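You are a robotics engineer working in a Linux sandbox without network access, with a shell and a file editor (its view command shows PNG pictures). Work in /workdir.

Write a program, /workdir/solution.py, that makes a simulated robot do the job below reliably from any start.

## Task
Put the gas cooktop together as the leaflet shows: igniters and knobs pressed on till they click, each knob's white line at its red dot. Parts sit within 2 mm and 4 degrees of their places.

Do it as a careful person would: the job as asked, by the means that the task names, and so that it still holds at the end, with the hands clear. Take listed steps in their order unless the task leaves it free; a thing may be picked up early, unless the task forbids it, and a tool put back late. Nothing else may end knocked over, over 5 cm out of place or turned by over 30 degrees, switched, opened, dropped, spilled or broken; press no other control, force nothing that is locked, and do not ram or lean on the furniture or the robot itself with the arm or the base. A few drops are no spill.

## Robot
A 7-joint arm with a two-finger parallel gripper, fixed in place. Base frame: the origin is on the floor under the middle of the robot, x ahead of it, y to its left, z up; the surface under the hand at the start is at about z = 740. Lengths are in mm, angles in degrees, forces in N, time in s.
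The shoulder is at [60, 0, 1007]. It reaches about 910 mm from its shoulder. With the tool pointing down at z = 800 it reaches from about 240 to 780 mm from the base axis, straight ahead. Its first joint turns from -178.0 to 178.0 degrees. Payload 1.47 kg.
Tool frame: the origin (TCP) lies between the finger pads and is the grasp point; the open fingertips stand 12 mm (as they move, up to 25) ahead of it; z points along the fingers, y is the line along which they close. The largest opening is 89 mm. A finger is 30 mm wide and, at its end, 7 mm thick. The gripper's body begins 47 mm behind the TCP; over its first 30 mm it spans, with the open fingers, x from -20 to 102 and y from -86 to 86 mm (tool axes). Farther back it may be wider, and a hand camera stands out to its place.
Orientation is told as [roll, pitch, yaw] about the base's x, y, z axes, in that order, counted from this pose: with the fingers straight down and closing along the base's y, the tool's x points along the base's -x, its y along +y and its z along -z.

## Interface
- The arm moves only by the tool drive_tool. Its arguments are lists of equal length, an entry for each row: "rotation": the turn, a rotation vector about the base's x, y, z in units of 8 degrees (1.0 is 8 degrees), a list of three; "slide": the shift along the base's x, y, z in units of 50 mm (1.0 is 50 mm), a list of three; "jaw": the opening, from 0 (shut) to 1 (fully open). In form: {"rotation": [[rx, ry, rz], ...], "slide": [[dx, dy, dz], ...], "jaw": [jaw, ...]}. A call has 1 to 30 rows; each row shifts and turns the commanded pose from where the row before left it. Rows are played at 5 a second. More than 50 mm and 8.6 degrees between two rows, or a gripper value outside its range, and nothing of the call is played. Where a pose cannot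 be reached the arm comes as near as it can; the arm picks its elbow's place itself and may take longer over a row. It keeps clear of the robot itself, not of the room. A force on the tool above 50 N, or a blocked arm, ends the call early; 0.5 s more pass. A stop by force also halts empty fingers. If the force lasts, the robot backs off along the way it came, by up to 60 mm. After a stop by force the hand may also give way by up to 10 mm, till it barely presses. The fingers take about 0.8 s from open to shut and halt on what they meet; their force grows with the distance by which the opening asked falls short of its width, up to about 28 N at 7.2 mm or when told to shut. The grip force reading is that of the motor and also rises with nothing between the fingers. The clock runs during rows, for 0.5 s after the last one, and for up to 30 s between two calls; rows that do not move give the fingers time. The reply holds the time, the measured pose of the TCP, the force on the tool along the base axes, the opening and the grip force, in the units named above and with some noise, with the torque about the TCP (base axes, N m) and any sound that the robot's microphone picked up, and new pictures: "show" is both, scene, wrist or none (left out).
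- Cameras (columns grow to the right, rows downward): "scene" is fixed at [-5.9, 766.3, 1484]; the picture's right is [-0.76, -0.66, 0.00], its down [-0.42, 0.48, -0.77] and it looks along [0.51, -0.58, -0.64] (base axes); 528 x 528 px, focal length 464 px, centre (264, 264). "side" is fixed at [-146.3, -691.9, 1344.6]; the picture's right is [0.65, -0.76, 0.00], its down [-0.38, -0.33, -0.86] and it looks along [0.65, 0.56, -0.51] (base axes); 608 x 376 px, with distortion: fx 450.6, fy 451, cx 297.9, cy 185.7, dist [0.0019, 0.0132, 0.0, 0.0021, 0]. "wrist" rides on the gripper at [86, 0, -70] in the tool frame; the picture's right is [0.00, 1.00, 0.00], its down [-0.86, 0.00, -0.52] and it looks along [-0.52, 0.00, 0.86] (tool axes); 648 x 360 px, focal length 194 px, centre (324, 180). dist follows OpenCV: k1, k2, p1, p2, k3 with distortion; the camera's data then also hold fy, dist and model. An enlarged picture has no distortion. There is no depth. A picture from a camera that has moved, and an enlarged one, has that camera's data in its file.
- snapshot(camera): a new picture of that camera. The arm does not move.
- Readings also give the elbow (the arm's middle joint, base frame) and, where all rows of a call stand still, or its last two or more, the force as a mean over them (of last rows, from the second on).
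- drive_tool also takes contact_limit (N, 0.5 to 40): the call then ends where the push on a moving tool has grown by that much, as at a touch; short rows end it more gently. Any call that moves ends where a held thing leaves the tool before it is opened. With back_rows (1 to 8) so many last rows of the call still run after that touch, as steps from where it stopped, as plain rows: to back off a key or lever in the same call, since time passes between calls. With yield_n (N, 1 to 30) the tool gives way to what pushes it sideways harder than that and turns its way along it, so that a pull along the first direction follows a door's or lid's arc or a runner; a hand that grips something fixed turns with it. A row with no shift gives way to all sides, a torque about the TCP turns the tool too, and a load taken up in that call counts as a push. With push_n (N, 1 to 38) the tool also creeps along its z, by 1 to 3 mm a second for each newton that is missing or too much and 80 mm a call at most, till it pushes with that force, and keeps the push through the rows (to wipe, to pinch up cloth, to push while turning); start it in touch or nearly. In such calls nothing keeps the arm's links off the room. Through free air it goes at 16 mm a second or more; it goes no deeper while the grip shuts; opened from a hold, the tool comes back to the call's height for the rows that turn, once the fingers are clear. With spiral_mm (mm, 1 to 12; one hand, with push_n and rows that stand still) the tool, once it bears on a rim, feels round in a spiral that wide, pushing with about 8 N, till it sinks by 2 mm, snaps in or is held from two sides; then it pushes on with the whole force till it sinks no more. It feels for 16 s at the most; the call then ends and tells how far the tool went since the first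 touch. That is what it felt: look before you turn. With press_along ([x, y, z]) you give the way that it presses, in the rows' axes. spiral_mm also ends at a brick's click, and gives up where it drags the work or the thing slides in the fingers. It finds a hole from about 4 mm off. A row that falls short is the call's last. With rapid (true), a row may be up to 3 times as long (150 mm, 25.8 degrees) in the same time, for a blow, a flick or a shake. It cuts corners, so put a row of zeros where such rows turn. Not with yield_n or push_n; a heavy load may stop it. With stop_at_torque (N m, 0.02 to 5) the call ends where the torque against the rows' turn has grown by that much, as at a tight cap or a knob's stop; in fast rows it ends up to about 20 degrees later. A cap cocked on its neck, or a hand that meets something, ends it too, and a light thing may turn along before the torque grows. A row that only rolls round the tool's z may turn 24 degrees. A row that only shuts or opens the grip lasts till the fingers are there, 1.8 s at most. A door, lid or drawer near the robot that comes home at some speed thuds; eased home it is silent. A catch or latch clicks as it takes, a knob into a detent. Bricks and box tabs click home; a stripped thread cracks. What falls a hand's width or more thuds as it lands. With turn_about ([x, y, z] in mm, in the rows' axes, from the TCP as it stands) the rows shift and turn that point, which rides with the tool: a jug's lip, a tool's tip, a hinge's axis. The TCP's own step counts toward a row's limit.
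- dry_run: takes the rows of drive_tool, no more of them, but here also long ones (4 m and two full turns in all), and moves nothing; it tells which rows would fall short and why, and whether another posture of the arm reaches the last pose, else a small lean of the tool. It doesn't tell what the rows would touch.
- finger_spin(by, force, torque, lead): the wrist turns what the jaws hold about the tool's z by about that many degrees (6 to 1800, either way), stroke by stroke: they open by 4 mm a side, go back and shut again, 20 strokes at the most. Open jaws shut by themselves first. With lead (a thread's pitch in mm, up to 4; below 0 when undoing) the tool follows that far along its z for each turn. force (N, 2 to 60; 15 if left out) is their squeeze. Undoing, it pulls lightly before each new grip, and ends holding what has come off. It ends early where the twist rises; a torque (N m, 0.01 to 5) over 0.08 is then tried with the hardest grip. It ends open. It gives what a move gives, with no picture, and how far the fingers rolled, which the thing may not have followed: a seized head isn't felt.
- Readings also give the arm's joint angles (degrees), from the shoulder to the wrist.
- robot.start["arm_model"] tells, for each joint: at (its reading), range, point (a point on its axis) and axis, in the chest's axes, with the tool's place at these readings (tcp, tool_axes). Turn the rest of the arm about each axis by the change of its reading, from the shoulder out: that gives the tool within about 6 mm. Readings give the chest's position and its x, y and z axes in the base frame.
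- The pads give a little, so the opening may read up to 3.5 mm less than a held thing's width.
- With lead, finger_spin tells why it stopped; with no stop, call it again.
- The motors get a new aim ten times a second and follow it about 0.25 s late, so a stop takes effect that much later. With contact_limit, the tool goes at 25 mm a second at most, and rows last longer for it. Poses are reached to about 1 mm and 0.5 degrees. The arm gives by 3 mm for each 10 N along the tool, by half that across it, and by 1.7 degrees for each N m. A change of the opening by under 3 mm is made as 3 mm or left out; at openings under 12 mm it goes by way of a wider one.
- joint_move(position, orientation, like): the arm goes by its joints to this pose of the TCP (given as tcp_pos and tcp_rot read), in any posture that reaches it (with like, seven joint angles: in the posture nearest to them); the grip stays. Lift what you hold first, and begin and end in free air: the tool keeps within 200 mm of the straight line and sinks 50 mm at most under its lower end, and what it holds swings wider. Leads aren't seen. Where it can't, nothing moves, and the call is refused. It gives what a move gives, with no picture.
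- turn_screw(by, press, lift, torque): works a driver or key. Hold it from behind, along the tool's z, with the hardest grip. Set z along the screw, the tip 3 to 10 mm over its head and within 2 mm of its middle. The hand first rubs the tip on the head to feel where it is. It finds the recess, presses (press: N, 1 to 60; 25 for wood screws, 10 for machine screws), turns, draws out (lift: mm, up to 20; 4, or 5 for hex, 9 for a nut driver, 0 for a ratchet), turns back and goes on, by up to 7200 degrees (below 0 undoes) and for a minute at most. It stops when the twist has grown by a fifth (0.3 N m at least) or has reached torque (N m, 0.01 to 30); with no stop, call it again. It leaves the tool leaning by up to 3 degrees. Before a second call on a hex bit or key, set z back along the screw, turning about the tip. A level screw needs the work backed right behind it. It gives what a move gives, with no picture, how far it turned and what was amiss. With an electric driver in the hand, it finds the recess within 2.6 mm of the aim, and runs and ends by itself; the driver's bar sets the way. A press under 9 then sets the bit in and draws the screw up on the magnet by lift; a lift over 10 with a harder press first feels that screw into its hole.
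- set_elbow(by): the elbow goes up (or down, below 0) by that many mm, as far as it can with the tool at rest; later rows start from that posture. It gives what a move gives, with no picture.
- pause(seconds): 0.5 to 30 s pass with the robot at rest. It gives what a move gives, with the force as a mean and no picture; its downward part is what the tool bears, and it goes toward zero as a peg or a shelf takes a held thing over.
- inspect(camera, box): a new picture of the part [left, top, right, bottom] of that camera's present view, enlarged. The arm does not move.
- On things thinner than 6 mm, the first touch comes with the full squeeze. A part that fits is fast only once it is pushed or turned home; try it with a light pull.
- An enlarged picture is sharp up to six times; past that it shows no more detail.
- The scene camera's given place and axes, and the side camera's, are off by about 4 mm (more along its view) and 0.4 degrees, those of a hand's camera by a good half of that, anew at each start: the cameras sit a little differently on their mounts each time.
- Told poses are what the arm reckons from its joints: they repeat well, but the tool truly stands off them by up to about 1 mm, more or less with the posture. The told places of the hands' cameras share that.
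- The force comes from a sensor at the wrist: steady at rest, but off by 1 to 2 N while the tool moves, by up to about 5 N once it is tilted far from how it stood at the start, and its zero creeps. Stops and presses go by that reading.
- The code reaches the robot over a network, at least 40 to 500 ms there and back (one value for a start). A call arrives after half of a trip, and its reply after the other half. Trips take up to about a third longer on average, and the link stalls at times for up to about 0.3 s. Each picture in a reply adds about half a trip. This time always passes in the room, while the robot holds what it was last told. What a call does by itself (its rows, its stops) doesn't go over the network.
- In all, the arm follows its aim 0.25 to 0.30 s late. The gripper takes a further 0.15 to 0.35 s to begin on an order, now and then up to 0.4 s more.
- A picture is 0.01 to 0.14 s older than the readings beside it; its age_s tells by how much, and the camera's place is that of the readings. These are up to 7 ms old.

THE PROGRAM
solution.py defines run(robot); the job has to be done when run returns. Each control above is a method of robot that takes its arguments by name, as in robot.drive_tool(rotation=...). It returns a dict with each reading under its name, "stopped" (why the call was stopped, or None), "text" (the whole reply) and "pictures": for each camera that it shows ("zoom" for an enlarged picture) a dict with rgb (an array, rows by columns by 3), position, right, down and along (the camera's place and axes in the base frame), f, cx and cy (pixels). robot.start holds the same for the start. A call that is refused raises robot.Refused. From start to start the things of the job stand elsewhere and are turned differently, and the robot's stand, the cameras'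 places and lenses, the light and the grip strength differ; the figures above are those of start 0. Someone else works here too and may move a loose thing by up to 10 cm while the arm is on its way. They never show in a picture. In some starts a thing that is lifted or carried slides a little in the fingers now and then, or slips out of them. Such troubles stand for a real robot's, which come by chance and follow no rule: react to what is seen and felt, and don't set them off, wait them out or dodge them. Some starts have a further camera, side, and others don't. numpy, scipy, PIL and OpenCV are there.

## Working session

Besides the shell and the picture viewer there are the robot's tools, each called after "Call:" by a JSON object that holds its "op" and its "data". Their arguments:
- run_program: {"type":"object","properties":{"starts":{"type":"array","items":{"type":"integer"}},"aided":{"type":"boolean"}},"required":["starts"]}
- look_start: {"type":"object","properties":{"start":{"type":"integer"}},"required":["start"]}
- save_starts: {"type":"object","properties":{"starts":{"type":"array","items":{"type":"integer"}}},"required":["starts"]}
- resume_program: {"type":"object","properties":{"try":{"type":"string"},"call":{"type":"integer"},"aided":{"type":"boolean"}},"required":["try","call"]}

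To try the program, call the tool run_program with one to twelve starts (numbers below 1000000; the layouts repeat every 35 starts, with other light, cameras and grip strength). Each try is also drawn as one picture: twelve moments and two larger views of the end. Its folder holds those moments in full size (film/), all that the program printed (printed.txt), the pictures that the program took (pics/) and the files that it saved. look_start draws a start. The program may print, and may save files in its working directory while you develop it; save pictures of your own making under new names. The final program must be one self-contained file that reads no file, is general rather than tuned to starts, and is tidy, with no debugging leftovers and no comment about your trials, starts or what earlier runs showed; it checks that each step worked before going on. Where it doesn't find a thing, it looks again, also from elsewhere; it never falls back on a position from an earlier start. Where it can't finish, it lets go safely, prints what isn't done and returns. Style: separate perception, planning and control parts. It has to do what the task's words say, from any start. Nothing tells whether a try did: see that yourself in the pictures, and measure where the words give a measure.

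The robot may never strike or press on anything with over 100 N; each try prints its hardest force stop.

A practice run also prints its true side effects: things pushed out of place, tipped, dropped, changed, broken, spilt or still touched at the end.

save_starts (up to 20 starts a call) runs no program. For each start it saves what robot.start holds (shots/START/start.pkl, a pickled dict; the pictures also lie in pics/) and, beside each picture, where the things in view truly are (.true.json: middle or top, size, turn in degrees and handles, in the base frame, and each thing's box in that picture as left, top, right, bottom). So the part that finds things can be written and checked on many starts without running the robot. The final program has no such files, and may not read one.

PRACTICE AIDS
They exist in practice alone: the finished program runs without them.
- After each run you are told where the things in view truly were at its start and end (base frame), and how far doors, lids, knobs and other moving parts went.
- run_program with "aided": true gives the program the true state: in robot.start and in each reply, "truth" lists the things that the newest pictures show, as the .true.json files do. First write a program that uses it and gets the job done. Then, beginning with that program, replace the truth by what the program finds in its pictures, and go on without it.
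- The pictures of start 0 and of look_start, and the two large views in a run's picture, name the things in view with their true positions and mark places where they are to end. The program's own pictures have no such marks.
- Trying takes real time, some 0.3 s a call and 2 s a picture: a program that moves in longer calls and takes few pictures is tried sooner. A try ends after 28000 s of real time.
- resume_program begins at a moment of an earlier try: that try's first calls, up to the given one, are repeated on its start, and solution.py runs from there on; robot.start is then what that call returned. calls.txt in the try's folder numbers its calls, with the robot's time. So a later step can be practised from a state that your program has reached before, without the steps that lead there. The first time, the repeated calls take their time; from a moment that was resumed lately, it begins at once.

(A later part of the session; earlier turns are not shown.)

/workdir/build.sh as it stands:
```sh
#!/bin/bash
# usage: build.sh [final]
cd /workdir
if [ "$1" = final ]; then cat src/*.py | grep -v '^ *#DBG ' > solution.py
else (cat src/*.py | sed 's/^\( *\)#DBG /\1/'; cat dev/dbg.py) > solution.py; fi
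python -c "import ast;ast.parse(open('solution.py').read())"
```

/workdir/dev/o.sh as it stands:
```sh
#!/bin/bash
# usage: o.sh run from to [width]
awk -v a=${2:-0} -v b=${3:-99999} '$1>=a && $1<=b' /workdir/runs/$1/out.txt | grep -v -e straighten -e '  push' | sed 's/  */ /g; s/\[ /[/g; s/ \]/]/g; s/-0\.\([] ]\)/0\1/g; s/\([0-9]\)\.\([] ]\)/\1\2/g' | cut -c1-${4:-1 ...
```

```bash
cd /workdir; dev/o.sh 079_start15 155 175 170; grep -c DOUBT runs/079_*/out.txt; grep -n "REVIEW" runs/079_start24/out.txt; dev/o.sh 079_start24 300 422 150 | head -70
```

```text
156 again 0.84 [1.9 0.2 0]
159 down False [-0.3 0.2 0.3]
160 shut 61.5 27.6
161 STOP stopped in row 7: the held thing left the tool; the commanded pose is now the measured one
164 landed [0 0.4 -2.3]
168 parked 0.0 [-0.5 2.6 3.4]
runs/079_start15/out.txt:0
runs/079_start24/out.txt:1
runs/079_start3/out.txt:1
runs/079_start8/out.txt:1
120:324 REVIEW
300 take pan support [182 -394 -13] m 0.91 cost 1.2 open 18 w 6 at [-51 0 63] lean 18 roll 3 -91
303 again 0.84 [-0.2 0.1 0.1]
306 down False [0.4 -0.2 -0.4]
307 shut 6.1 27.2
313 held 0.57 [-0.5 -0.1 0 0 0 -0.1] 0.88 [0.6 -0.2 -2.9 0 -0.8 -0.2]
317 held 0.88 [0.1 0 0 0 0 0] 0.88 [0.1 0 0 0 -0.1 0]
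318 cooktop 0.9 829 [-0.4 -0.3 0.2 0]
320 put True [0 -0.2 -2.6]
324 check 0.79 [0.1 -0.3 0.2]
324 REVIEW
328 cooktop 0.78 848 [0.4 0.2 0 0.1]
328 check 0.0 [-0.1 -0.9 0]
328 check 0.7 [-0.2 -1.4 -0.2]
331 cooktop 0.79 1122 [-0.4 -0.3 0 -0.1]
331 check 0.91 [0.4 0.4 0]
331 check 0.82 [-0.1 0 0.1]
331 burner small 0.0 [0.4 0.4]
337 cooktop 0.83 2149 [0.1 0.3 0.3 0]
337 stray [([-88.0, 169.0, 6.0], 1, 0.86, True), ([-88.0, 169.0, 6.0], 1, 0.86, True), ([0.0, 150.0, 25.0], 2, 0.0, False)]
337 stray [([-88.0, 169.0, 11.0], 2, 0.77, True), ([-88.0, 169.0, 11.0], 1, 0.77, True), ([0.0, 150.0, 30.0], 2, 0.0, False)]
337 lead large burner cap [0 150 0] 250 (array([-87.5, 169.2, 7]), 0, 0.86)
343 cooktop 0.74 3393 [0 -0.2 0 0]
343 stray [([1.0, 150.0, 23.0], 0, 0.86, True), ([1.0, 150.0, 23.0], 0, 0.86, True), ([1.0, 150.0, 23.0], 0, 0.86, True)]
343 lead pan support [0 150 0] 320 (array([0.8, 149.9, 26]), 0, 0.85)
343 take pan support [1 150 26] m 0.85 cost 0.0 open 18 w 6 at [-46 0 66] lean 0 roll -17 -13
346 again 0.65 [-0.8 -1.1 0]
349 down False [0.3 -0.5 -0.4]
350 shut 6.1 27.7
359 landed [0.8 -0.2 1.5]
363 parked 0.79 [-0.8 0.3 -1.1]
363 SETBACK large burner cap there was no room to grip it
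370 cooktop 0.88 1707 [0 0 -0.5 0]
370 stray [([-88.0, 169.0, 6.0], 2, 0.92, True), ([-88.0, 169.0, 6.0], 2, 0.92, True), ([-88.0, 169.0, 6.0], 2, 0.92, True)]
370 stray [([-88.0, 170.0, 11.0], 2, 0.74, False), ([-88.0, 169.0, 11.0], 1, 0.74, False), ([-88.0, 169.0, 11.0], 2, 0.73, False)]
370 stray [([-88.0, 170.0, 11.0], 2, 0.74, False), ([-88.0, 169.0, 11.0], 1, 0.73, False), ([-88.0, 169.0, 12.0], 4, 0.73, False)]
370 lead large burner cap [-88 169 0] 250 (array([-88 , 169.5, 7]), 0, 0.92)
370 take large burner cap [-88 169 7] m 0.92 cost 0.0 open 74 w 62 at [0 0 27] lean 0 roll -1 4
373 again 0.81 [0 -0.1 0]
376 down False [0.6 -0.1 0]
377 shut 61.9 27.8
381 held 0.84 [-0.3 0 -0.3 0 0 0] 0.84 [0.3 -0.1 -0.9 0 0 0]
382 cooktop 0.87 1360 [0.1 0 -0.1 0]
384 put True [1 0.1 -0.1]
388 check 0.86 [0.9 0 0]
391 take pan support [-80 404 -13] m 0.92 cost 0.0 open 18 w 6 at [-46 0 66] lean 0 roll -13 -17
394 again 0.79 [0.6 0 0]
397 down False [0.6 -0.4 -0.2]
398 shut 6.1 27.5
402 held 0.59 [-0.8 1.1 -0.3 0 0 -0.2] 0.84 [1 -0.2 -2.3 0 0.1 0]
406 held 0.85 [0 0 0 0 0 0] 0.86 [0 0 0 0 0 0]
407 cooktop 0.81 856 [-0.2 0.2 0 0]
410 put True [0.5 0.4 -2.5]
414 check 0.77 [1.2 -0.4 0.1]
417 cooktop 0.79 839 [0.4 -0.2 0.4 0]
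417 check 0.86 [0.8 -0.1 0]
417 check 0.72 [0.3 -0.6 0]
417 burner large 0.0 [0.8 -0.1]
421 cooktop 0.78 1091 [-0.4 0 0 -0.1]
421 check 0.91 [0.4 0.4 0]
421 check 0.82 [-0.2 0 0.2]
421 burner small 0.0 [0.4 0.4]
```

View /workdir/runs/079_start24/film.png

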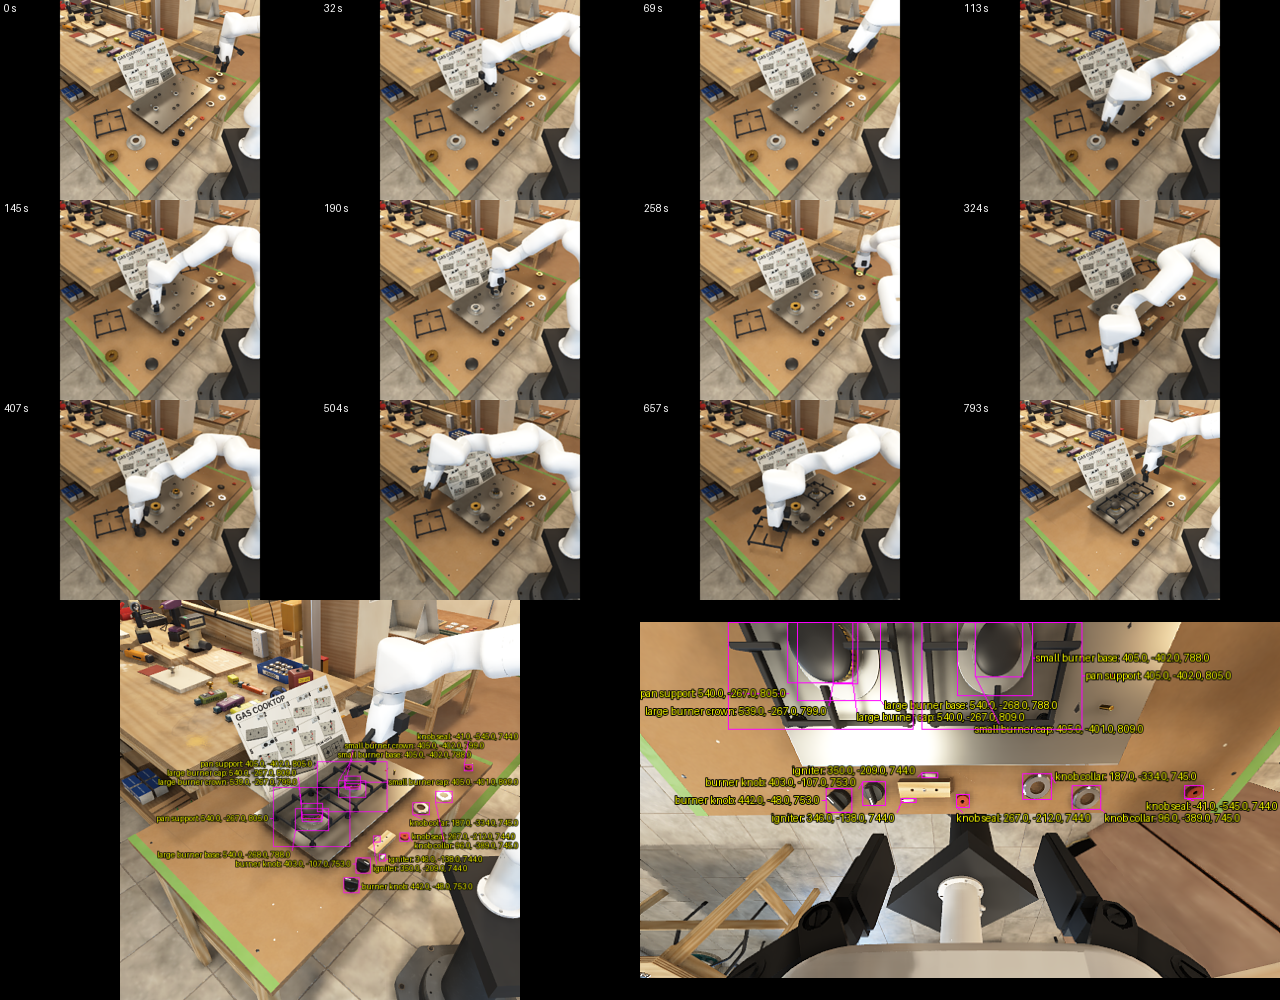

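```bash
cd /workdir; ./build.sh final; python dev/lint.py solution.py; cp solution.py dev/final_v4.py; diff dev/final_v3.py dev/final_v4.py | head -170; grep -n "DBG\|pickle\|open(" solution.py; awk 'length>120' solution.py
```

```text
unused arg support_guesses kind
unused arg igniter_guesses kind
unused arg skin spacing
unused arg edges eye
unused arg edges eye
893a894,905
> def still_shows(view, thing, in_front):
>     """Whether what can be seen of a half-hidden thing has its edges and, if it is wide enough to tell, its tint."""
>     shape, skin = thing.kind.shape, apply(thing.frame, thing.kind.shape.skin)
>     frame = best_shift([view], shape, thing.frame, grid(1.5, 0.5), in_front)
>     colours = view.colours(skin + 0.5 * unit(view.eye - skin), [thing.body, *in_front])
>     if len(colours) > 40:
>         red, _, blue = np.median(colours, 0) + 0.02
>         if (blue < 0.63 * red) != (thing.kind.colour in ("brass", "red")):
>             return False
>     return edge_match([view], shape, frame, in_front) > 0.65
> 
> 
1121,1123c1133,1147
<         """The parts that are fitted at a place of the cooktop, by their kinds, from the bottom up."""
<         things = [thing for thing in self.fitted if flat_distance(thing.middle, apply(self.cooktop, at)) < 10]
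<         return {thing.kind: thing for thing in sorted(things, key=lambda thing: thing.frame[2, 3])}
---
>         """The parts that are fitted at a place of the cooktop, by their kinds."""
>         return {thing.kind: thing for thing in self.fitted if flat_distance(thing.middle, apply(self.cooktop, at)) < 10}
> 
>     def uppermost(self, at):
>         """The part that the next one at a place will cover, or None."""
>         things = [thing for thing in self.stack(at).values() if thing.kind is not SUPPORT]
>         return max(things, key=lambda thing: thing.middle[2], default=None)
> 
>     def is_caged(self, thing):
>         """Whether the bars of a pan support pass over a thing, so that it could not be lifted alone."""
>         skin = apply(thing.frame, thing.kind.shape.skin)
>         way = np.concatenate([skin + lift * UP for lift in range(6, 54, 6)])
>         supports = [other for other in self.fitted + self.loose if other.kind is SUPPORT]
>         return thing.kind is not SUPPORT and any(
>             SUPPORT.shape.distance(apply(inverse(support.frame), way), 1.0).min() < 0 for support in supports)
1476a1501,1502
>         if self.world.is_caged(thing):
>             return None
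1557,1558c1583,1584
<         disc = annulus(0, reach, 3)
<         free = (spot for spot in spots if world.gaps(apply(world.cooktop, spot + disc), thing).min() > 2.5)
---
>         discs = np.r_[annulus(0, reach, 3), annulus(0, reach, 26)]
>         free = (spot for spot in spots if world.gaps(apply(world.cooktop, spot + discs), thing).min() > 2.5)
1569,1570c1595,1597
<         """The nearest of the loose parts around a thing that can be moved; or None."""
<         others = [other for other in self.world.loose
---
>         """The nearest of the loose parts and pan supports around a thing that can be moved; or None."""
>         others = self.world.loose + [other for other in self.world.fitted if other.kind is SUPPORT]
>         others = [other for other in others
1932a1960,1964
>     def held(self):
>         """The held part, where it is now."""
>         return Thing(self.load.kind, self.arm.tool @ self.load.frame)
> 
>     @property
2080c2112
<                 view.mask(self.load.kind.shape, view.tool @ self.load.frame)
---
>                 view.mask(*self.held.body)
2092c2124
<     def sight_load(self):
---
>     def sight_load(self, view):
2094,2096c2126
<         arm, kind = self.arm, self.load.kind
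<         held = Thing(kind, arm.tool @ self.load.frame)
<         view = self.zoom_on(held)
---
>         arm, kind, held = self.arm, self.load.kind, self.held
2106a2137,2149
>     def screens(self, thing):
>         return self.world.screens(thing) + ([self.held.body] if self.load else [])
> 
>     def sight_beneath(self, thing, view):
>         """Make sure of the part under the held one, if need be from higher up. Tells whether this view was enough."""
>         hand = hand_shape(round(self.arm.opening)), view.tool
>         if still_shows(view, thing, [*self.screens(thing), hand]) or not self.first_doubt("beneath"):
>             return True
>         if not self.sight_fitted(thing, self.view_from_above(thing.middle, 250, 2)):
>             self.lose(thing)
>             raise Setback(f"the {thing.kind.name} is no longer in its place")
>         return False
> 
2109c2152
<         seen = fit_resting([view], thing.kind, thing.frame, self.world.screens(thing), turn_known=True)
---
>         seen = fit_resting([view], thing.kind, thing.frame, self.screens(thing), turn_known=True)
2189,2190c2232
<         arm = self.arm
<         thing = Thing(self.load.kind, arm.tool @ self.load.frame)
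---
>         arm, thing = self.arm, self.held
2249,2251c2291,2293
<             if not met and (beneath := [*self.world.stack(goal[:3, 3]).values()]):
<                 self.lose(beneath[-1])
<                 raise Setback(f"the {beneath[-1].kind.name} is no longer there to bear it")
---
>             if not met and (beneath := self.world.uppermost(goal[:3, 3])):
>                 self.lose(beneath)
>                 raise Setback(f"the {beneath.kind.name} is no longer there to bear it")
2259,2260c2301,2303
<         arm, world, load = self.arm, self.world, self.load
<         for height in (hover + load.kind.swing, *[hover] * 4):
---
>         world, load = self.world, self.load
>         beneath = world.uppermost(goal[:3, 3])
>         for height in (hover + load.kind.swing, *[hover] * 5):
2262,2266c2305,2310
<             steady = self.sight_load()
<             if not steady and (lean_of(arm.tool @ load.frame) > self.MOST_TIP
<                                or self.planner.setting(load, arm.opening, [world.cooktop @ goal]) is None):
<                 raise Setback("it has slid too far in the fingers")
<             if steady and height == hover and self.sight_cooktop():
---
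>             view = self.zoom_on(self.held)
>             if not self.sight_load(view):
>                 if (lean_of(self.held.frame) > self.MOST_TIP
>                         or self.planner.setting(load, self.arm.opening, [world.cooktop @ goal]) is None):
>                     raise Setback("it has slid too far in the fingers")
>             elif height == hover and self.sight_cooktop() and (not beneath or self.sight_beneath(beneath, view)):
2284a2329,2330
>         if beneath := self.world.uppermost(goal[:3, 3]):
>             self.lose(beneath)
2423c2469
<             self.sight_load()
---
>             self.sight_load(self.zoom_on(self.held))
```

Call:
{"op": "run_program", "data": {"starts": [177,178,179,180,181,182,183,184,185,186,187,188]}}

```text
start 177: the program ran to its end; ended at 898 s after 517 calls; force stops 0; side effects: none; picture: runs/080_start177/film.png
truly, at the start (base frame, mm): large burner base middle [529.0, 404.0, 749.0], turned -90.0 degrees; large burner crown middle [487.0, 577.0, 749.0], turned 134.0 degrees; large burner cap middle [408.0, 430.0, 747.0], turned 31.0 degrees; pan support middle [738.0, 421.0, 766.0], turned -14.0 degrees; knob seal middle [426.0, 47.0, 744.0], turned 10.0 degrees; knob collar middle [413.0, -124.0, 745.0], turned -63.0 degrees; small burner base middle [535.0, -290.0, 749.0], turned -62.0 degrees; small burner crown middle [437.0, -412.0, 749.0], turned 91.0 degrees; small burner cap middle [410.0, -335.0, 747.0], turned -4.0 degrees; pan support middle [739.0, -353.0, 766.0], turned 38.0 degrees; knob seal middle [380.0, -5.0, 744.0], turned -76.0 degrees; knob collar middle [428.0, -256.0, 745.0], turned -102.0 degrees; igniter middle [404.0, 184.0, 744.0], turned -95.0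 degrees; burner knob middle [431.0, 320.0, 753.0], turned -45.0 degrees; igniter middle [453.0, 51.0, 744.0], turned 180.0 degrees; burner knob middle [423.0, 246.0, 753.0], turned -42.0 degrees
truly, at the end (base frame, mm): large burner base middle [621.0, 192.0, 788.0], turned -90.0 degrees; large burner crown middle [621.0, 192.0, 799.0], turned 105.0 degrees; large burner cap middle [620.0, 192.0, 809.0], turned 1.0 degrees; pan support middle [621.0, 192.0, 805.0], turned 0.0 degrees; knob collar middle [681.0, -153.0, 784.0], turned -53.0 degrees; small burner base middle [620.0, 2.0, 788.0], turned -90.0 degrees; small burner crown middle [620.0, 2.0, 799.0], turned 141.0 degrees; small burner cap middle [620.0, 1.0, 809.0], turned 35.0 degrees; pan support middle [621.0, 1.0, 805.0], turned 90.0 degrees; knob seal middle [680.0, -154.0, 783.0], turned -89.0 degrees; knob collar middle [561.0, -153.0, 784.0], turned -92.0 degrees; igniter middle [654.0, 2.0, 795.0], turned -26.0 degrees; burner knob middle [560.0, -153.0, 802.0], turned -90.0 degrees; burner knob middle [680.0, -153.0, 802.0], turned -90.0 degrees; gas cooktop middle [620.0, 42.0, 770.0], turned -90.0 degrees; cooktop leaflet middle [886.0, 51.0, 873.0], turned -91.0 degrees
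The cooktop is put together.

start 178: the program ran to its end; ended at 1122 s after 541 calls; force stops 0; side effects: none; picture: runs/080_start178/film.png
truly, at the start (base frame, mm): large burner base middle [548.0, 380.0, 749.0], turned -95.0 degrees; large burner crown middle [426.0, 477.0, 749.0], turned -81.0 degrees; large burner cap middle [436.0, 373.0, 747.0], turned 153.0 degrees; pan support middle [763.0, 413.0, 766.0], turned 59.0 degrees; knob seal middle [415.0, -3.0, 744.0], turned -42.0 degrees; knob collar middle [428.0, -147.0, 745.0], turned -105.0 degrees; small burner base middle [555.0, -398.0, 749.0], turned 107.0 degrees; small burner crown middle [563.0, -512.0, 749.0], turned 135.0 degrees; small burner cap middle [422.0, -360.0, 747.0], turned -99.0 degrees; pan support middle [786.0, -398.0, 766.0], turned 9.0 degrees; knob seal middle [400.0, -68.0, 744.0], turned 106.0 degrees; knob collar middle [384.0, -275.0, 745.0], turned -157.0 degrees; igniter middle [372.0, 127.0, 744.0], turned 31.0 degrees; burner knob middle [404.0, 257.0, 753.0], turned 27.0 degrees; igniter middle [388.0, 83.0, 744.0], turned -43.0 degrees; burner knob middle [419.0, 179.0, 753.0], turned 174.0 degrees
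truly, at the end (base frame, mm): large burner base middle [621.0, 142.0, 788.0], turned -90.0 degrees; large burner crown middle [621.0, 142.0, 799.0], turned -121.0 degrees; large burner cap middle [621.0, 142.0, 809.0], turned 123.0 degrees; pan support middle [621.0, 142.0, 805.0], turned 90.0 degrees; knob seal middle [560.0, -204.0, 783.0], turned -146.0 degrees; knob collar middle [680.0, -203.0, 784.0], turned -106.0 degrees; small burner base middle [621.0, -49.0, 788.0], turned -90.0 degrees; small burner crown middle [620.0, -48.0, 799.0], turned -175.0 degrees; small burner cap middle [620.0, -48.0, 809.0], turned -59.0 degrees; pan support middle [621.0, -49.0, 805.0], turned 0.0 degrees; knob seal middle [681.0, -204.0, 783.0], turned 96.0 degrees; knob collar middle [560.0, -204.0, 784.0], turned -137.0 degrees; igniter middle [660.0, 142.0, 795.0], turned -26.0 degrees; burner knob middle [680.0, -203.0, 802.0], turned -90.0 degrees; igniter middle [654.0, -48.0, 795.0], turned 26.0 degrees; burner knob middle [560.0, -203.0, 802.0], turned -90.0 degrees
pan support: it has slid too far in the fingers
The cooktop is put together.

start 179: the program ran to its end; ended at 1165 s after 554 calls; force stops 0; side effects: none; picture: runs/080_start179/film.png
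truly, at the start (base frame, mm): large burner base middle [75.0, 602.0, 749.0], turned -57.0 degrees; large burner crown middle [-101.0, 642.0, 749.0], turned 93.0 degrees; large burner cap middle [-28.0, 542.0, 747.0], turned 66.0 degrees; pan support middle [177.0, 798.0, 766.0], turned 82.0 degrees; knob seal middle [290.0, 210.0, 744.0], turned -45.0 degrees; knob collar middle [349.0, 179.0, 745.0], turned -75.0 degrees; small burner base middle [483.0, 82.0, 749.0], turned -121.0 degrees; small burner crown middle [529.0, -50.0, 749.0], turned 156.0 degrees; small burner cap middle [592.0, 148.0, 747.0], turned 143.0 degrees; pan support middle [780.0, 329.0, 766.0], turned 50.0 degrees; knob seal middle [245.0, 316.0, 744.0], turned -46.0 degrees; knob collar middle [601.0, -9.0, 745.0], turned 161.0 degrees; igniter middle [125.0, 351.0, 744.0], turned 102.0 degrees; burner knob middle [43.0, 475.0, 753.0], turned -58.0 degrees; igniter middle [234.0, 276.0, 744.0], turned -64.0 degrees; burner knob middle [70.0, 409.0, 753.0], turned 95.0 degrees
truly, at the end (base frame, mm): large burner base middle [267.0, 539.0, 788.0], turned -45.0 degrees; large burner crown middle [268.0, 539.0, 799.0], turned 53.0 degrees; large burner cap middle [268.0, 539.0, 809.0], turned 36.0 degrees; pan support middle [267.0, 539.0, 805.0], turned 45.0 degrees; knob seal middle [469.0, 253.0, 783.0], turned -55.0 degrees; knob collar middle [554.0, 338.0, 784.0], turned -75.0 degrees; small burner base middle [402.0, 405.0, 788.0], turned -44.0 degrees; small burner crown middle [402.0, 405.0, 799.0], turned -154.0 degrees; small burner cap middle [401.0, 405.0, 809.0], turned 170.0 degrees; pan support middle [402.0, 405.0, 805.0], turned 135.0 degrees; knob seal middle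 [554.0, 338.0, 783.0], turned -32.0 degrees; knob collar middle [468.0, 253.0, 784.0], turned -159.0 degrees; igniter middle [295.0, 567.0, 795.0], turned -178.0 degrees; burner knob middle [554.0, 338.0, 802.0], turned -45.0 degrees; igniter middle [426.0, 429.0, 795.0], turned 139.0 degrees; burner knob middle [469.0, 253.0, 802.0], turned -45.0 degrees
knob seal: it slipped out of the fingers
The cooktop is put together.

start 180: the program ran to its end; ended at 853 s after 499 calls; force stops 0; side effects: none; picture: runs/080_start180/film.png
truly, at the start (base frame, mm): large burner base middle [55.0, 617.0, 749.0], turned -3.0 degrees; large burner crown middle [-52.0, 700.0, 749.0], turned -106.0 degrees; large burner cap middle [-88.0, 579.0, 747.0], turned 13.0 degrees; pan support middle [174.0, 776.0, 766.0], turned 64.0 degrees; knob seal middle [451.0, 87.0, 744.0], turned -116.0 degrees; knob collar middle [527.0, 34.0, 745.0], turned 128.0 degrees; small burner base middle [570.0, 153.0, 749.0], turned -37.0 degrees; small burner crown middle [624.0, -30.0, 749.0], turned -84.0 degrees; small burner cap middle [650.0, 77.0, 747.0], turned -128.0 degrees; pan support middle [761.0, 251.0, 766.0], turned 52.0 degrees; knob seal middle [284.0, 199.0, 744.0], turned -178.0 degrees; knob collar middle [372.0, 160.0, 745.0], turned 159.0 degrees; igniter middle [220.0, 265.0, 744.0], turned 116.0 degrees; burner knob middle [5.0, 508.0, 753.0], turned -75.0 degrees; igniter middle [200.0, 323.0, 765.0], turned -45.0 degrees; burner knob middle [108.0, 432.0, 753.0], turned -165.0 degrees
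truly, at the end (base frame, mm): large burner base middle [268.0, 539.0, 788.0], turned -45.0 degrees; large burner crown middle [268.0, 539.0, 799.0], turned -136.0 degrees; large burner cap middle [267.0, 539.0, 809.0], turned -27.0 degrees; pan support middle [267.0, 539.0, 805.0], turned 45.0 degrees; knob seal middle [554.0, 337.0, 783.0], turned -100.0 degrees; knob collar middle [554.0, 337.0, 784.0], turned 158.0 degrees; small burner base middle [402.0, 405.0, 788.0], turned -45.0 degrees; small burner crown middle [402.0, 405.0, 799.0], turned -34.0 degrees; small burner cap middle [402.0, 405.0, 809.0], turned -88.0 degrees; pan support middle [402.0, 405.0, 805.0], turned 45.0 degrees; knob seal middle [469.0, 253.0, 783.0], turned 170.0 degrees; knob collar middle [469.0, 253.0, 784.0], turned 169.0 degrees; igniter middle [296.0, 567.0, 795.0], turned 112.0 degrees; burner knob middle [554.0, 337.0, 802.0], turned -45.0 degrees; igniter middle [426.0, 429.0, 795.0], turned -64.0 degrees; burner knob middle [469.0, 252.0, 802.0], turned -45.0 degrees
The cooktop is put together.

start 181: the program ran to its end; ended at 935 s after 534 calls; force stops 0; side effects: none; picture: runs/080_start181/film.png
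truly, at the start (base frame, mm): large burner base middle [482.0, 397.0, 749.0], turned -90.0 degrees; large burner crown middle [468.0, 513.0, 749.0], turned 55.0 degrees; large burner cap middle [373.0, 421.0, 747.0], turned -77.0 degrees; pan support middle [741.0, 439.0, 766.0], turned 162.0 degrees; knob seal middle [350.0, 10.0, 744.0], turned -11.0 degrees; knob collar middle [380.0, -278.0, 745.0], turned -166.0 degrees; small burner base middle [526.0, -394.0, 749.0], turned -54.0 degrees; small burner crown middle [372.0, -441.0, 749.0], turned 79.0 degrees; small burner cap middle [305.0, -80.0, 747.0], turned 114.0 degrees; pan support middle [799.0, -358.0, 766.0], turned -109.0 degrees; knob seal middle [370.0, -55.0, 744.0], turned -82.0 degrees; knob collar middle [381.0, -188.0, 745.0], turned -97.0 degrees; igniter middle [337.0, 60.0, 744.0], turned -177.0 degrees; burner knob middle [387.0, 260.0, 753.0], turned 82.0 degrees; igniter middle [337.0, 115.0, 744.0], turned 2.0 degrees; burner knob middle [351.0, 181.0, 753.0], turned -7.0 degrees
truly, at the end (base frame, mm): large burner base middle [571.0, 191.0, 788.0], turned -90.0 degrees; large burner crown middle [571.0, 192.0, 799.0], turned 25.0 degrees; large burner cap middle [571.0, 191.0, 809.0], turned -107.0 degrees; pan support middle [571.0, 192.0, 805.0], turned 180.0 degrees; knob seal middle [511.0, -153.0, 783.0], turned -30.0 degrees; knob collar middle [511.0, -153.0, 784.0], turned -119.0 degrees; small burner base middle [571.0, 2.0, 788.0], turned -90.0 degrees; small burner crown middle [570.0, 2.0, 799.0], turned 129.0 degrees; small burner cap middle [570.0, 2.0, 809.0], turned 130.0 degrees; pan support middle [570.0, 1.0, 805.0], turned 180.0 degrees; knob seal middle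 [630.0, -153.0, 783.0], turned -92.0 degrees; knob collar middle [631.0, -154.0, 784.0], turned -87.0 degrees; igniter middle [604.0, 2.0, 795.0], turned -39.0 degrees; burner knob middle [510.0, -153.0, 802.0], turned -90.0 degrees; igniter middle [610.0, 192.0, 795.0], turned 47.0 degrees; burner knob middle [630.0, -153.0, 802.0], turned -90.0 degrees
knob collar: it no longer shows where it lay
The cooktop is put together.

start 182: the program ran to its end; ended at 1053 s after 577 calls; force stops 0; side effects: none; picture: runs/080_start182/film.png
truly, at the start (base frame, mm): large burner base middle [170.0, 583.0, 749.0], turned -75.0 degrees; large burner crown middle [-49.0, 547.0, 749.0], turned -20.0 degrees; large burner cap middle [76.0, 479.0, 747.0], turned -127.0 degrees; pan support middle [283.0, 773.0, 766.0], turned -4.0 degrees; knob seal middle [509.0, 3.0, 744.0], turned 55.0 degrees; knob collar middle [412.0, 90.0, 745.0], turned -33.0 degrees; small burner base middle [703.0, 98.0, 749.0], turned -38.0 degrees; small burner crown middle [748.0, -23.0, 749.0], turned 88.0 degrees; small burner cap middle [615.0, 10.0, 747.0], turned -58.0 degrees; pan support middle [823.0, 210.0, 766.0], turned 43.0 degrees; knob seal middle [320.0, 204.0, 744.0], turned 48.0 degrees; knob collar middle [629.0, -112.0, 745.0], turned -129.0 degrees; igniter middle [270.0, 166.0, 744.0], turned -90.0 degrees; burner knob middle [125.0, 388.0, 753.0], turned -152.0 degrees; igniter middle [296.0, 269.0, 744.0], turned -70.0 degrees; burner knob middle [214.0, 326.0, 753.0], turned 94.0 degrees
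truly, at the end (base frame, mm): large burner base middle [339.0, 469.0, 788.0], turned -45.0 degrees; large burner crown middle [338.0, 468.0, 799.0], turned -70.0 degrees; large burner cap middle [339.0, 468.0, 809.0], turned -157.0 degrees; pan support middle [339.0, 468.0, 805.0], turned 45.0 degrees; knob seal middle [625.0, 267.0, 783.0], turned 70.0 degrees; knob collar middle [540.0, 182.0, 784.0], turned -27.0 degrees; small burner base middle [472.0, 334.0, 788.0], turned -45.0 degrees; small burner crown middle [472.0, 334.0, 799.0], turned 113.0 degrees; small burner cap middle [473.0, 334.0, 809.0], turned -28.0 degrees; pan support middle [473.0, 334.0, 805.0], turned 45.0 degrees; knob seal middle [540.0, 182.0, 783.0], turned 32.0 degrees; knob collar middle [625.0, 267.0, 784.0], turned -90.0 degrees; igniter middle [366.0, 496.0, 795.0], turned 100.0 degrees; burner knob middle [624.0, 267.0, 802.0], turned -45.0 degrees; igniter middle [496.0, 358.0, 795.0], turned 23.0 degrees; burner knob middle [540.0, 182.0, 802.0], turned -45.0 degrees
small burner crown: it no longer shows where it lay
pan support: it slipped out of the fingers
pan support: it has slid too far in the fingers
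pan support: it slipped out of the fingers
The cooktop is put together.

start 183: the program ran to its end; ended at 863 s after 495 calls; force stops 0; side effects: none; picture: runs/080_start183/film.png
truly, at the start (base frame, mm): large burner base middle [115.0, 550.0, 749.0], turned -92.0 degrees; large burner crown middle [53.0, 669.0, 749.0], turned -117.0 degrees; large burner cap middle [-7.0, 493.0, 747.0], turned -148.0 degrees; pan support middle [319.0, 807.0, 766.0], turned 174.0 degrees; knob seal middle [312.0, 170.0, 744.0], turned -158.0 degrees; knob collar middle [417.0, 108.0, 745.0], turned -43.0 degrees; small burner base middle [603.0, 44.0, 749.0], turned -42.0 degrees; small burner crown middle [764.0, 17.0, 749.0], turned 154.0 degrees; small burner cap middle [612.0, -116.0, 747.0], turned -135.0 degrees; pan support middle [864.0, 216.0, 766.0], turned 7.0 degrees; knob seal middle [340.0, 207.0, 744.0], turned -144.0 degrees; knob collar middle [551.0, -40.0, 745.0], turned -110.0 degrees; igniter middle [242.0, 192.0, 744.0], turned -48.0 degrees; burner knob middle [67.0, 432.0, 753.0], turned -154.0 degrees; igniter middle [271.0, 252.0, 765.0], turned -45.0 degrees; burner knob middle [213.0, 327.0, 753.0], turned -17.0 degrees
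truly, at the end (base frame, mm): large burner base middle [338.0, 469.0, 788.0], turned -46.0 degrees; large burner crown middle [338.0, 469.0, 799.0], turned -156.0 degrees; large burner cap middle [338.0, 469.0, 809.0], turned 173.0 degrees; pan support middle [338.0, 468.0, 805.0], turned -135.0 degrees; knob seal middle [625.0, 267.0, 783.0], turned -166.0 degrees; knob collar middle [624.0, 266.0, 784.0], turned -33.0 degrees; small burner base middle [473.0, 334.0, 788.0], turned -45.0 degrees; small burner crown middle [473.0, 334.0, 799.0], turned -176.0 degrees; small burner cap middle [473.0, 333.0, 809.0], turned -85.0 degrees; pan support middle [473.0, 334.0, 805.0], turned -45.0 degrees; knob seal middle [539.0, 181.0, 783.0], turned -155.0 degrees; knob collar middle [539.0, 181.0, 784.0], turned -79.0 degrees; igniter middle [366.0, 496.0, 795.0], turned 59.0 degrees; burner knob middle [624.0, 267.0, 802.0], turned -45.0 degrees; igniter middle [496.0, 358.0, 795.0], turned -65.0 degrees; burner knob middle [540.0, 182.0, 802.0], turned -45.0 degrees
The cooktop is put together.

start 184: the program ran to its end; ended at 1099 s after 558 calls; force stops 0; side effects: none; picture: runs/080_start184/film.png
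truly, at the start (base frame, mm): large burner base middle [462.0, 343.0, 749.0], turned 68.0 degrees; large burner crown middle [472.0, 481.0, 749.0], turned 86.0 degrees; large burner cap middle [374.0, 465.0, 747.0], turned 170.0 degrees; pan support middle [753.0, 377.0, 766.0], turned 178.0 degrees; knob seal middle [386.0, -2.0, 744.0], turned 95.0 degrees; knob collar middle [344.0, -131.0, 745.0], turned 9.0 degrees; small burner base middle [487.0, -341.0, 749.0], turned -98.0 degrees; small burner crown middle [512.0, -471.0, 749.0], turned -1.0 degrees; small burner cap middle [366.0, -356.0, 747.0], turned 179.0 degrees; pan support middle [693.0, -392.0, 766.0], turned -37.0 degrees; knob seal middle [344.0, -51.0, 744.0], turned 74.0 degrees; knob collar middle [408.0, -441.0, 745.0], turned 8.0 degrees; igniter middle [338.0, 83.0, 744.0], turned 0.0 degrees; burner knob middle [371.0, 204.0, 753.0], turned 45.0 degrees; igniter middle [337.0, 1.0, 744.0], turned 170.0 degrees; burner knob middle [346.0, 132.0, 753.0], turned -94.0 degrees
truly, at the end (base frame, mm): large burner base middle [571.0, 142.0, 788.0], turned -89.0 degrees; large burner crown middle [571.0, 142.0, 799.0], turned 55.0 degrees; large burner cap middle [571.0, 142.0, 809.0], turned 130.0 degrees; pan support middle [570.0, 142.0, 805.0], turned -90.0 degrees; knob seal middle [511.0, -203.0, 783.0], turned 134.0 degrees; knob collar middle [631.0, -204.0, 784.0], turned 9.0 degrees; small burner base middle [571.0, -48.0, 788.0], turned -90.0 degrees; small burner crown middle [570.0, -48.0, 799.0], turned 39.0 degrees; small burner cap middle [570.0, -48.0, 809.0], turned -141.0 degrees; pan support middle [571.0, -49.0, 805.0], turned 0.0 degrees; knob seal middle [630.0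, -204.0, 783.0], turned 66.0 degrees; knob collar middle [511.0, -203.0, 784.0], turned 38.0 degrees; igniter middle [604.0, -48.0, 795.0], turned -44.0 degrees; burner knob middle [510.0, -203.0, 802.0], turned -90.0 degrees; igniter middle [610.0, 142.0, 795.0], turned 88.0 degrees; burner knob middle [630.0, -203.0, 802.0], turned -90.0 degrees
large burner base: it no longer shows where it lay
pan support: it has slid too far in the fingers
The cooktop is put together.

start 185: the program ran to its end; ended at 923 s after 521 calls; force stops 0; side effects: none; picture: runs/080_start185/film.png
truly, at the start (base frame, mm): large burner base middle [576.0, 411.0, 749.0], turned -104.0 degrees; large burner crown middle [437.0, 397.0, 749.0], turned -5.0 degrees; large burner cap middle [422.0, 494.0, 747.0], turned -134.0 degrees; pan support middle [753.0, 415.0, 766.0], turned 9.0 degrees; knob seal middle [402.0, -266.0, 744.0], turned 41.0 degrees; knob collar middle [374.0, -128.0, 745.0], turned -63.0 degrees; small burner base middle [587.0, -287.0, 749.0], turned -67.0 degrees; small burner crown middle [573.0, -408.0, 749.0], turned 101.0 degrees; small burner cap middle [389.0, -360.0, 747.0], turned 34.0 degrees; pan support middle [769.0, -369.0, 766.0], turned -97.0 degrees; knob seal middle [360.0, 43.0, 744.0], turned 89.0 degrees; knob collar middle [334.0, -216.0, 745.0], turned 75.0 degrees; igniter middle [370.0, 132.0, 765.0], turned -90.0 degrees; burner knob middle [378.0, 288.0, 753.0], turned 166.0 degrees; igniter middle [370.0, 87.0, 765.0], turned -90.0 degrees; burner knob middle [348.0, 195.0, 753.0], turned -166.0 degrees
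truly, at the end (base frame, mm): large burner base middle [571.0, 192.0, 788.0], turned -90.0 degrees; large burner crown middle [571.0, 191.0, 799.0], turned -35.0 degrees; large burner cap middle [571.0, 191.0, 809.0], turned -164.0 degrees; pan support middle [571.0, 192.0, 805.0], turned 90.0 degrees; knob seal middle [630.0, -153.0, 783.0], turned 80.0 degrees; knob collar middle [511.0, -153.0, 784.0], turned -63.0 degrees; small burner base middle [571.0, 1.0, 788.0], turned -90.0 degrees; small burner crown middle [571.0, 1.0, 799.0], turned 143.0 degrees; small burner cap middle [570.0, 1.0, 809.0], turned 83.0 degrees; pan support middle [571.0, 2.0, 805.0], turned 0.0 degrees; knob seal middle [510.0, -153.0, 783.0], turned -2.0 degrees; knob collar middle [631.0, -153.0, 784.0], turned 105.0 degrees; igniter middle [610.0, 192.0, 795.0], turned -90.0 degrees; burner knob middle [630.0, -153.0, 802.0], turned -90.0 degrees; igniter middle [604.0, 2.0, 795.0], turned -99.0 degrees; burner knob middle [510.0, -153.0, 802.0], turned -90.0 degrees
small burner crown: the fingers did not get hold of it
The cooktop is put together.

start 186: the program ran to its end; ended at 1247 s after 547 calls; force stops 0; side effects: none; picture: runs/080_start186/film.png
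truly, at the start (base frame, mm): large burner base middle [419.0, 399.0, 749.0], turned -93.0 degrees; large burner crown middle [456.0, 512.0, 749.0], turned -136.0 degrees; large burner cap middle [352.0, 512.0, 747.0], turned -136.0 degrees; pan support middle [668.0, 417.0, 766.0], turned 166.0 degrees; knob seal middle [357.0, -4.0, 744.0], turned 34.0 degrees; knob collar middle [373.0, -118.0, 745.0], turned -177.0 degrees; small burner base middle [512.0, -331.0, 749.0], turned -87.0 degrees; small burner crown middle [540.0, -466.0, 749.0], turned -8.0 degrees; small burner cap middle [347.0, -354.0, 747.0], turned -159.0 degrees; pan support middle [830.0, -325.0, 766.0], turned -172.0 degrees; knob seal middle [325.0, 89.0, 744.0], turned 101.0 degrees; knob collar middle [367.0, -238.0, 745.0], turned 52.0 degrees; igniter middle [400.0, 128.0, 744.0], turned 110.0 degrees; burner knob middle [362.0, 293.0, 753.0], turned -53.0 degrees; igniter middle [377.0, 45.0, 744.0], turned 62.0 degrees; burner knob middle [351.0, 225.0, 753.0], turned -143.0 degrees
truly, at the end (base frame, mm): large burner base middle [571.0, 192.0, 788.0], turned -91.0 degrees; large burner crown middle [570.0, 191.0, 799.0], turned -166.0 degrees; large burner cap middle [570.0, 192.0, 809.0], turned -176.0 degrees; pan support middle [571.0, 192.0, 805.0], turned 90.0 degrees; knob seal middle [510.0, -154.0, 783.0], turned 18.0 degrees; knob collar middle [511.0, -154.0, 784.0], turned -177.0 degrees; small burner base middle [571.0, 1.0, 788.0], turned -90.0 degrees; small burner crown middle [570.0, 1.0, 799.0], turned 32.0 degrees; small burner cap middle [570.0, 1.0, 809.0], turned -109.0 degrees; pan support middle [571.0, 1.0, 805.0], turned 90.0 degrees; knob seal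 middle [631.0, -154.0, 783.0], turned 62.0 degrees; knob collar middle [631.0, -154.0, 784.0], turned 72.0 degrees; igniter middle [604.0, 2.0, 795.0], turned 22.0 degrees; burner knob middle [510.0, -153.0, 802.0], turned -90.0 degrees; igniter middle [610.0, 192.0, 795.0], turned 63.0 degrees; burner knob middle [630.0, -153.0, 802.0], turned -90.0 degrees
pan support: it has slid too far in the fingers
The cooktop is put together.

start 187: the program ran to its end; ended at 947 s after 528 calls; force stops 0; side effects: none; picture: runs/080_start187/film.png
truly, at the start (base frame, mm): large burner base middle [165.0, 556.0, 749.0], turned -40.0 degrees; large burner crown middle [-50.0, 537.0, 749.0], turned 10.0 degrees; large burner cap middle [63.0, 638.0, 747.0], turned -108.0 degrees; pan support middle [279.0, 732.0, 766.0], turned -65.0 degrees; knob seal middle [266.0, 217.0, 744.0], turned -2.0 degrees; knob collar middle [395.0, 113.0, 745.0], turned -108.0 degrees; small burner base middle [618.0, 88.0, 749.0], turned -48.0 degrees; small burner crown middle [704.0, -87.0, 749.0], turned -18.0 degrees; small burner cap middle [592.0, -82.0, 747.0], turned 177.0 degrees; pan support middle [817.0, 134.0, 766.0], turned 162.0 degrees; knob seal middle [183.0, 374.0, 744.0], turned 131.0 degrees; knob collar middle [501.0, 23.0, 745.0], turned 65.0 degrees; igniter middle [304.0, 273.0, 744.0], turned 122.0 degrees; burner knob middle [73.0, 471.0, 753.0], turned -124.0 degrees; igniter middle [329.0, 228.0, 744.0], turned -79.0 degrees; burner knob middle [131.0, 346.0, 753.0], turned -171.0 degrees
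truly, at the end (base frame, mm): large burner base middle [339.0, 468.0, 788.0], turned -45.0 degrees; large burner crown middle [338.0, 468.0, 799.0], turned -36.0 degrees; large burner cap middle [338.0, 469.0, 809.0], turned -137.0 degrees; pan support middle [472.0, 333.0, 805.0], turned -135.0 degrees; knob seal middle [625.0, 267.0, 783.0], turned -56.0 degrees; knob collar middle [625.0, 267.0, 784.0], turned -97.0 degrees; small burner base middle [473.0, 333.0, 788.0], turned -45.0 degrees; small burner crown middle [472.0, 333.0, 799.0], turned 22.0 degrees; small burner cap middle [472.0, 333.0, 809.0], turned -134.0 degrees; pan support middle [339.0, 468.0, 805.0], turned -135.0 degrees; knob seal middle [540.0, 182.0, 783.0], turned 91.0 degrees; knob collar middle [540.0, 182.0, 784.0], turned 85.0 degrees; igniter middle [366.0, 496.0, 795.0], turned 151.0 degrees; burner knob middle [540.0, 182.0, 802.0], turned -45.0 degrees; igniter middle [496.0, 358.0, 795.0], turned -67.0 degrees; burner knob middle [624.0, 267.0, 802.0], turned -45.0 degrees
small burner cap: it no longer shows where it lay
The cooktop is put together.

start 188: the program ran to its end; ended at 1005 s after 562 calls; force stops 0; side effects: none; picture: runs/080_start188/film.png
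truly, at the start (base frame, mm): large burner base middle [573.0, 391.0, 749.0], turned -117.0 degrees; large burner crown middle [405.0, 447.0, 749.0], turned 41.0 degrees; large burner cap middle [434.0, 337.0, 747.0], turned -90.0 degrees; pan support middle [765.0, 380.0, 766.0], turned 9.0 degrees; knob seal middle [391.0, -71.0, 744.0], turned -114.0 degrees; knob collar middle [421.0, -182.0, 745.0], turned 18.0 degrees; small burner base middle [535.0, -338.0, 749.0], turned -67.0 degrees; small burner crown middle [416.0, -492.0, 749.0], turned -5.0 degrees; small burner cap middle [426.0, -374.0, 747.0], turned 26.0 degrees; pan support middle [715.0, -388.0, 766.0], turned -23.0 degrees; knob seal middle [435.0, -15.0, 744.0], turned -84.0 degrees; knob collar middle [416.0, -282.0, 745.0], turned 174.0 degrees; igniter middle [420.0, 116.0, 744.0], turned 176.0 degrees; burner knob middle [429.0, 263.0, 753.0], turned 51.0 degrees; igniter middle [378.0, -9.0, 744.0], turned 53.0 degrees; burner knob middle [405.0, 165.0, 753.0], turned 115.0 degrees
truly, at the end (base frame, mm): large burner base middle [621.0, 142.0, 788.0], turned -89.0 degrees; large burner crown middle [620.0, 142.0, 799.0], turned 1.0 degrees; large burner cap middle [619.0, 141.0, 809.0], turned -119.0 degrees; pan support middle [620.0, -49.0, 805.0], turned -90.0 degrees; knob seal middle [560.0, -203.0, 783.0], turned -121.0 degrees; knob collar middle [560.0, -203.0, 784.0], turned 28.0 degrees; small burner base middle [620.0, -48.0, 788.0], turned -90.0 degrees; small burner crown middle [620.0, -48.0, 799.0], turned 35.0 degrees; small burner cap middle [619.0, -48.0, 809.0], turned 66.0 degrees; pan support middle [621.0, 142.0, 805.0], turned 0.0 degrees; knob seal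 middle [681.0, -203.0, 783.0], turned -20.0 degrees; knob collar middle [681.0, -204.0, 784.0], turned -167.0 degrees; igniter middle [654.0, -48.0, 795.0], turned -22.0 degrees; burner knob middle [680.0, -203.0, 802.0], turned -90.0 degrees; igniter middle [660.0, 142.0, 795.0], turned -75.0 degrees; burner knob middle [560.0, -203.0, 802.0], turned -90.0 degrees
igniter: it does not lie as it was laid
The cooktop is put together.
```

```bash
cd /workdir; cat dev/ev.py | head -40; cat dev/endpics.py; python dev/endpics.py 080_start177 080_start188
```

```text
"""usage: ev.py RUNPREFIX : short digest of the notable events of each try"""
import glob,sys,re
for p in sorted(glob.glob(f'/workdir/runs/{sys.argv[1]}*')):
    L=open(p+'/out.txt').read().splitlines(); ev=[]; k=''
    for l in L:
        t=re.sub(r'\s+',' ',l).strip(); n,_,b=t.partition(' ')
        if b.startswith('take'):
            k=b.split('[')[0][5:].strip(); c=float(re.search(r'cost ([\d.]+)',b)[1])
            if c>9: ev.append(f'{n} cost {c} {k}')
        if b.startswith(('SETBACK','SHORT','REFUSED','refind','troubled','END')) or (b.startswith('SURVEY') and int(n)>60) or (b.startswith('STOP') and 'left the tool' not in b): ev.append(t[:70])
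        if b.startswith('lead') and b.endswith('None'): ev.append(f'{n} lead-none')
        if b.startswith('rub 3.6'): ev.append(f'{n} rub3.6 {k}')
        if b.startswith('pressed'):
            f=float(re.findall(r'-?[\d.]+',b)[3])
            if f>36 or 'snap' not in b: ev.append(t)
        m=re.match(r'(again|check|parked) ([\d.]+)',b)
        if m and float(m[2])<0.66: ev.append(f'{t} {k}')
        if b.startswith('check'):
            v=[float(x) for x in re.findall(r'-?[\d.]+',b)[1:]]
            if max(map(abs,v[:2]))>1.9 or abs(v[2])>1.4: ev.append(f'{t} {k}')
        if b.startswith('held'):
            v=[float(x) for x in re.findall(r'-?[\d.]+',b)]
            best=max(v[0],v[7]) if len(v)>7 else v[0]
            if best<0.68 or (len(v)>7 and v[7]>v[0]+.05 and max(map(abs,v[8:]))>3.5): ev.append(f'{n} held {v[0]} {v[7:]} {k}')
    print(p.split('/')[-1],'|'.join(ev))
import sys,glob,numpy as np,cv2
from PIL import Image
rows=[]
for r in sys.argv[1:]:
    fs=sorted(glob.glob(f'/workdir/runs/{r}/pics/*.png'))[-4:]
    ims=[]
    for f in fs:
        im=np.array(Image.open(f).convert('RGB'))
        h,w=im.shape[:2]
        im=cv2.resize(im[:, max(0,(w-h)//2-20):(w+h)//2+20],(380,340),interpolation=cv2.INTER_AREA)
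        cv2.putText(im,r[-3:]+' '+f.split('/')[-1][:3],(4,16),0,0.55,(255,255,0),2)
        ims.append(im)
    rows.append(np.hstack(ims))
Image.fromarray(np.vstack(rows)).save('/tmp/a.png')
```

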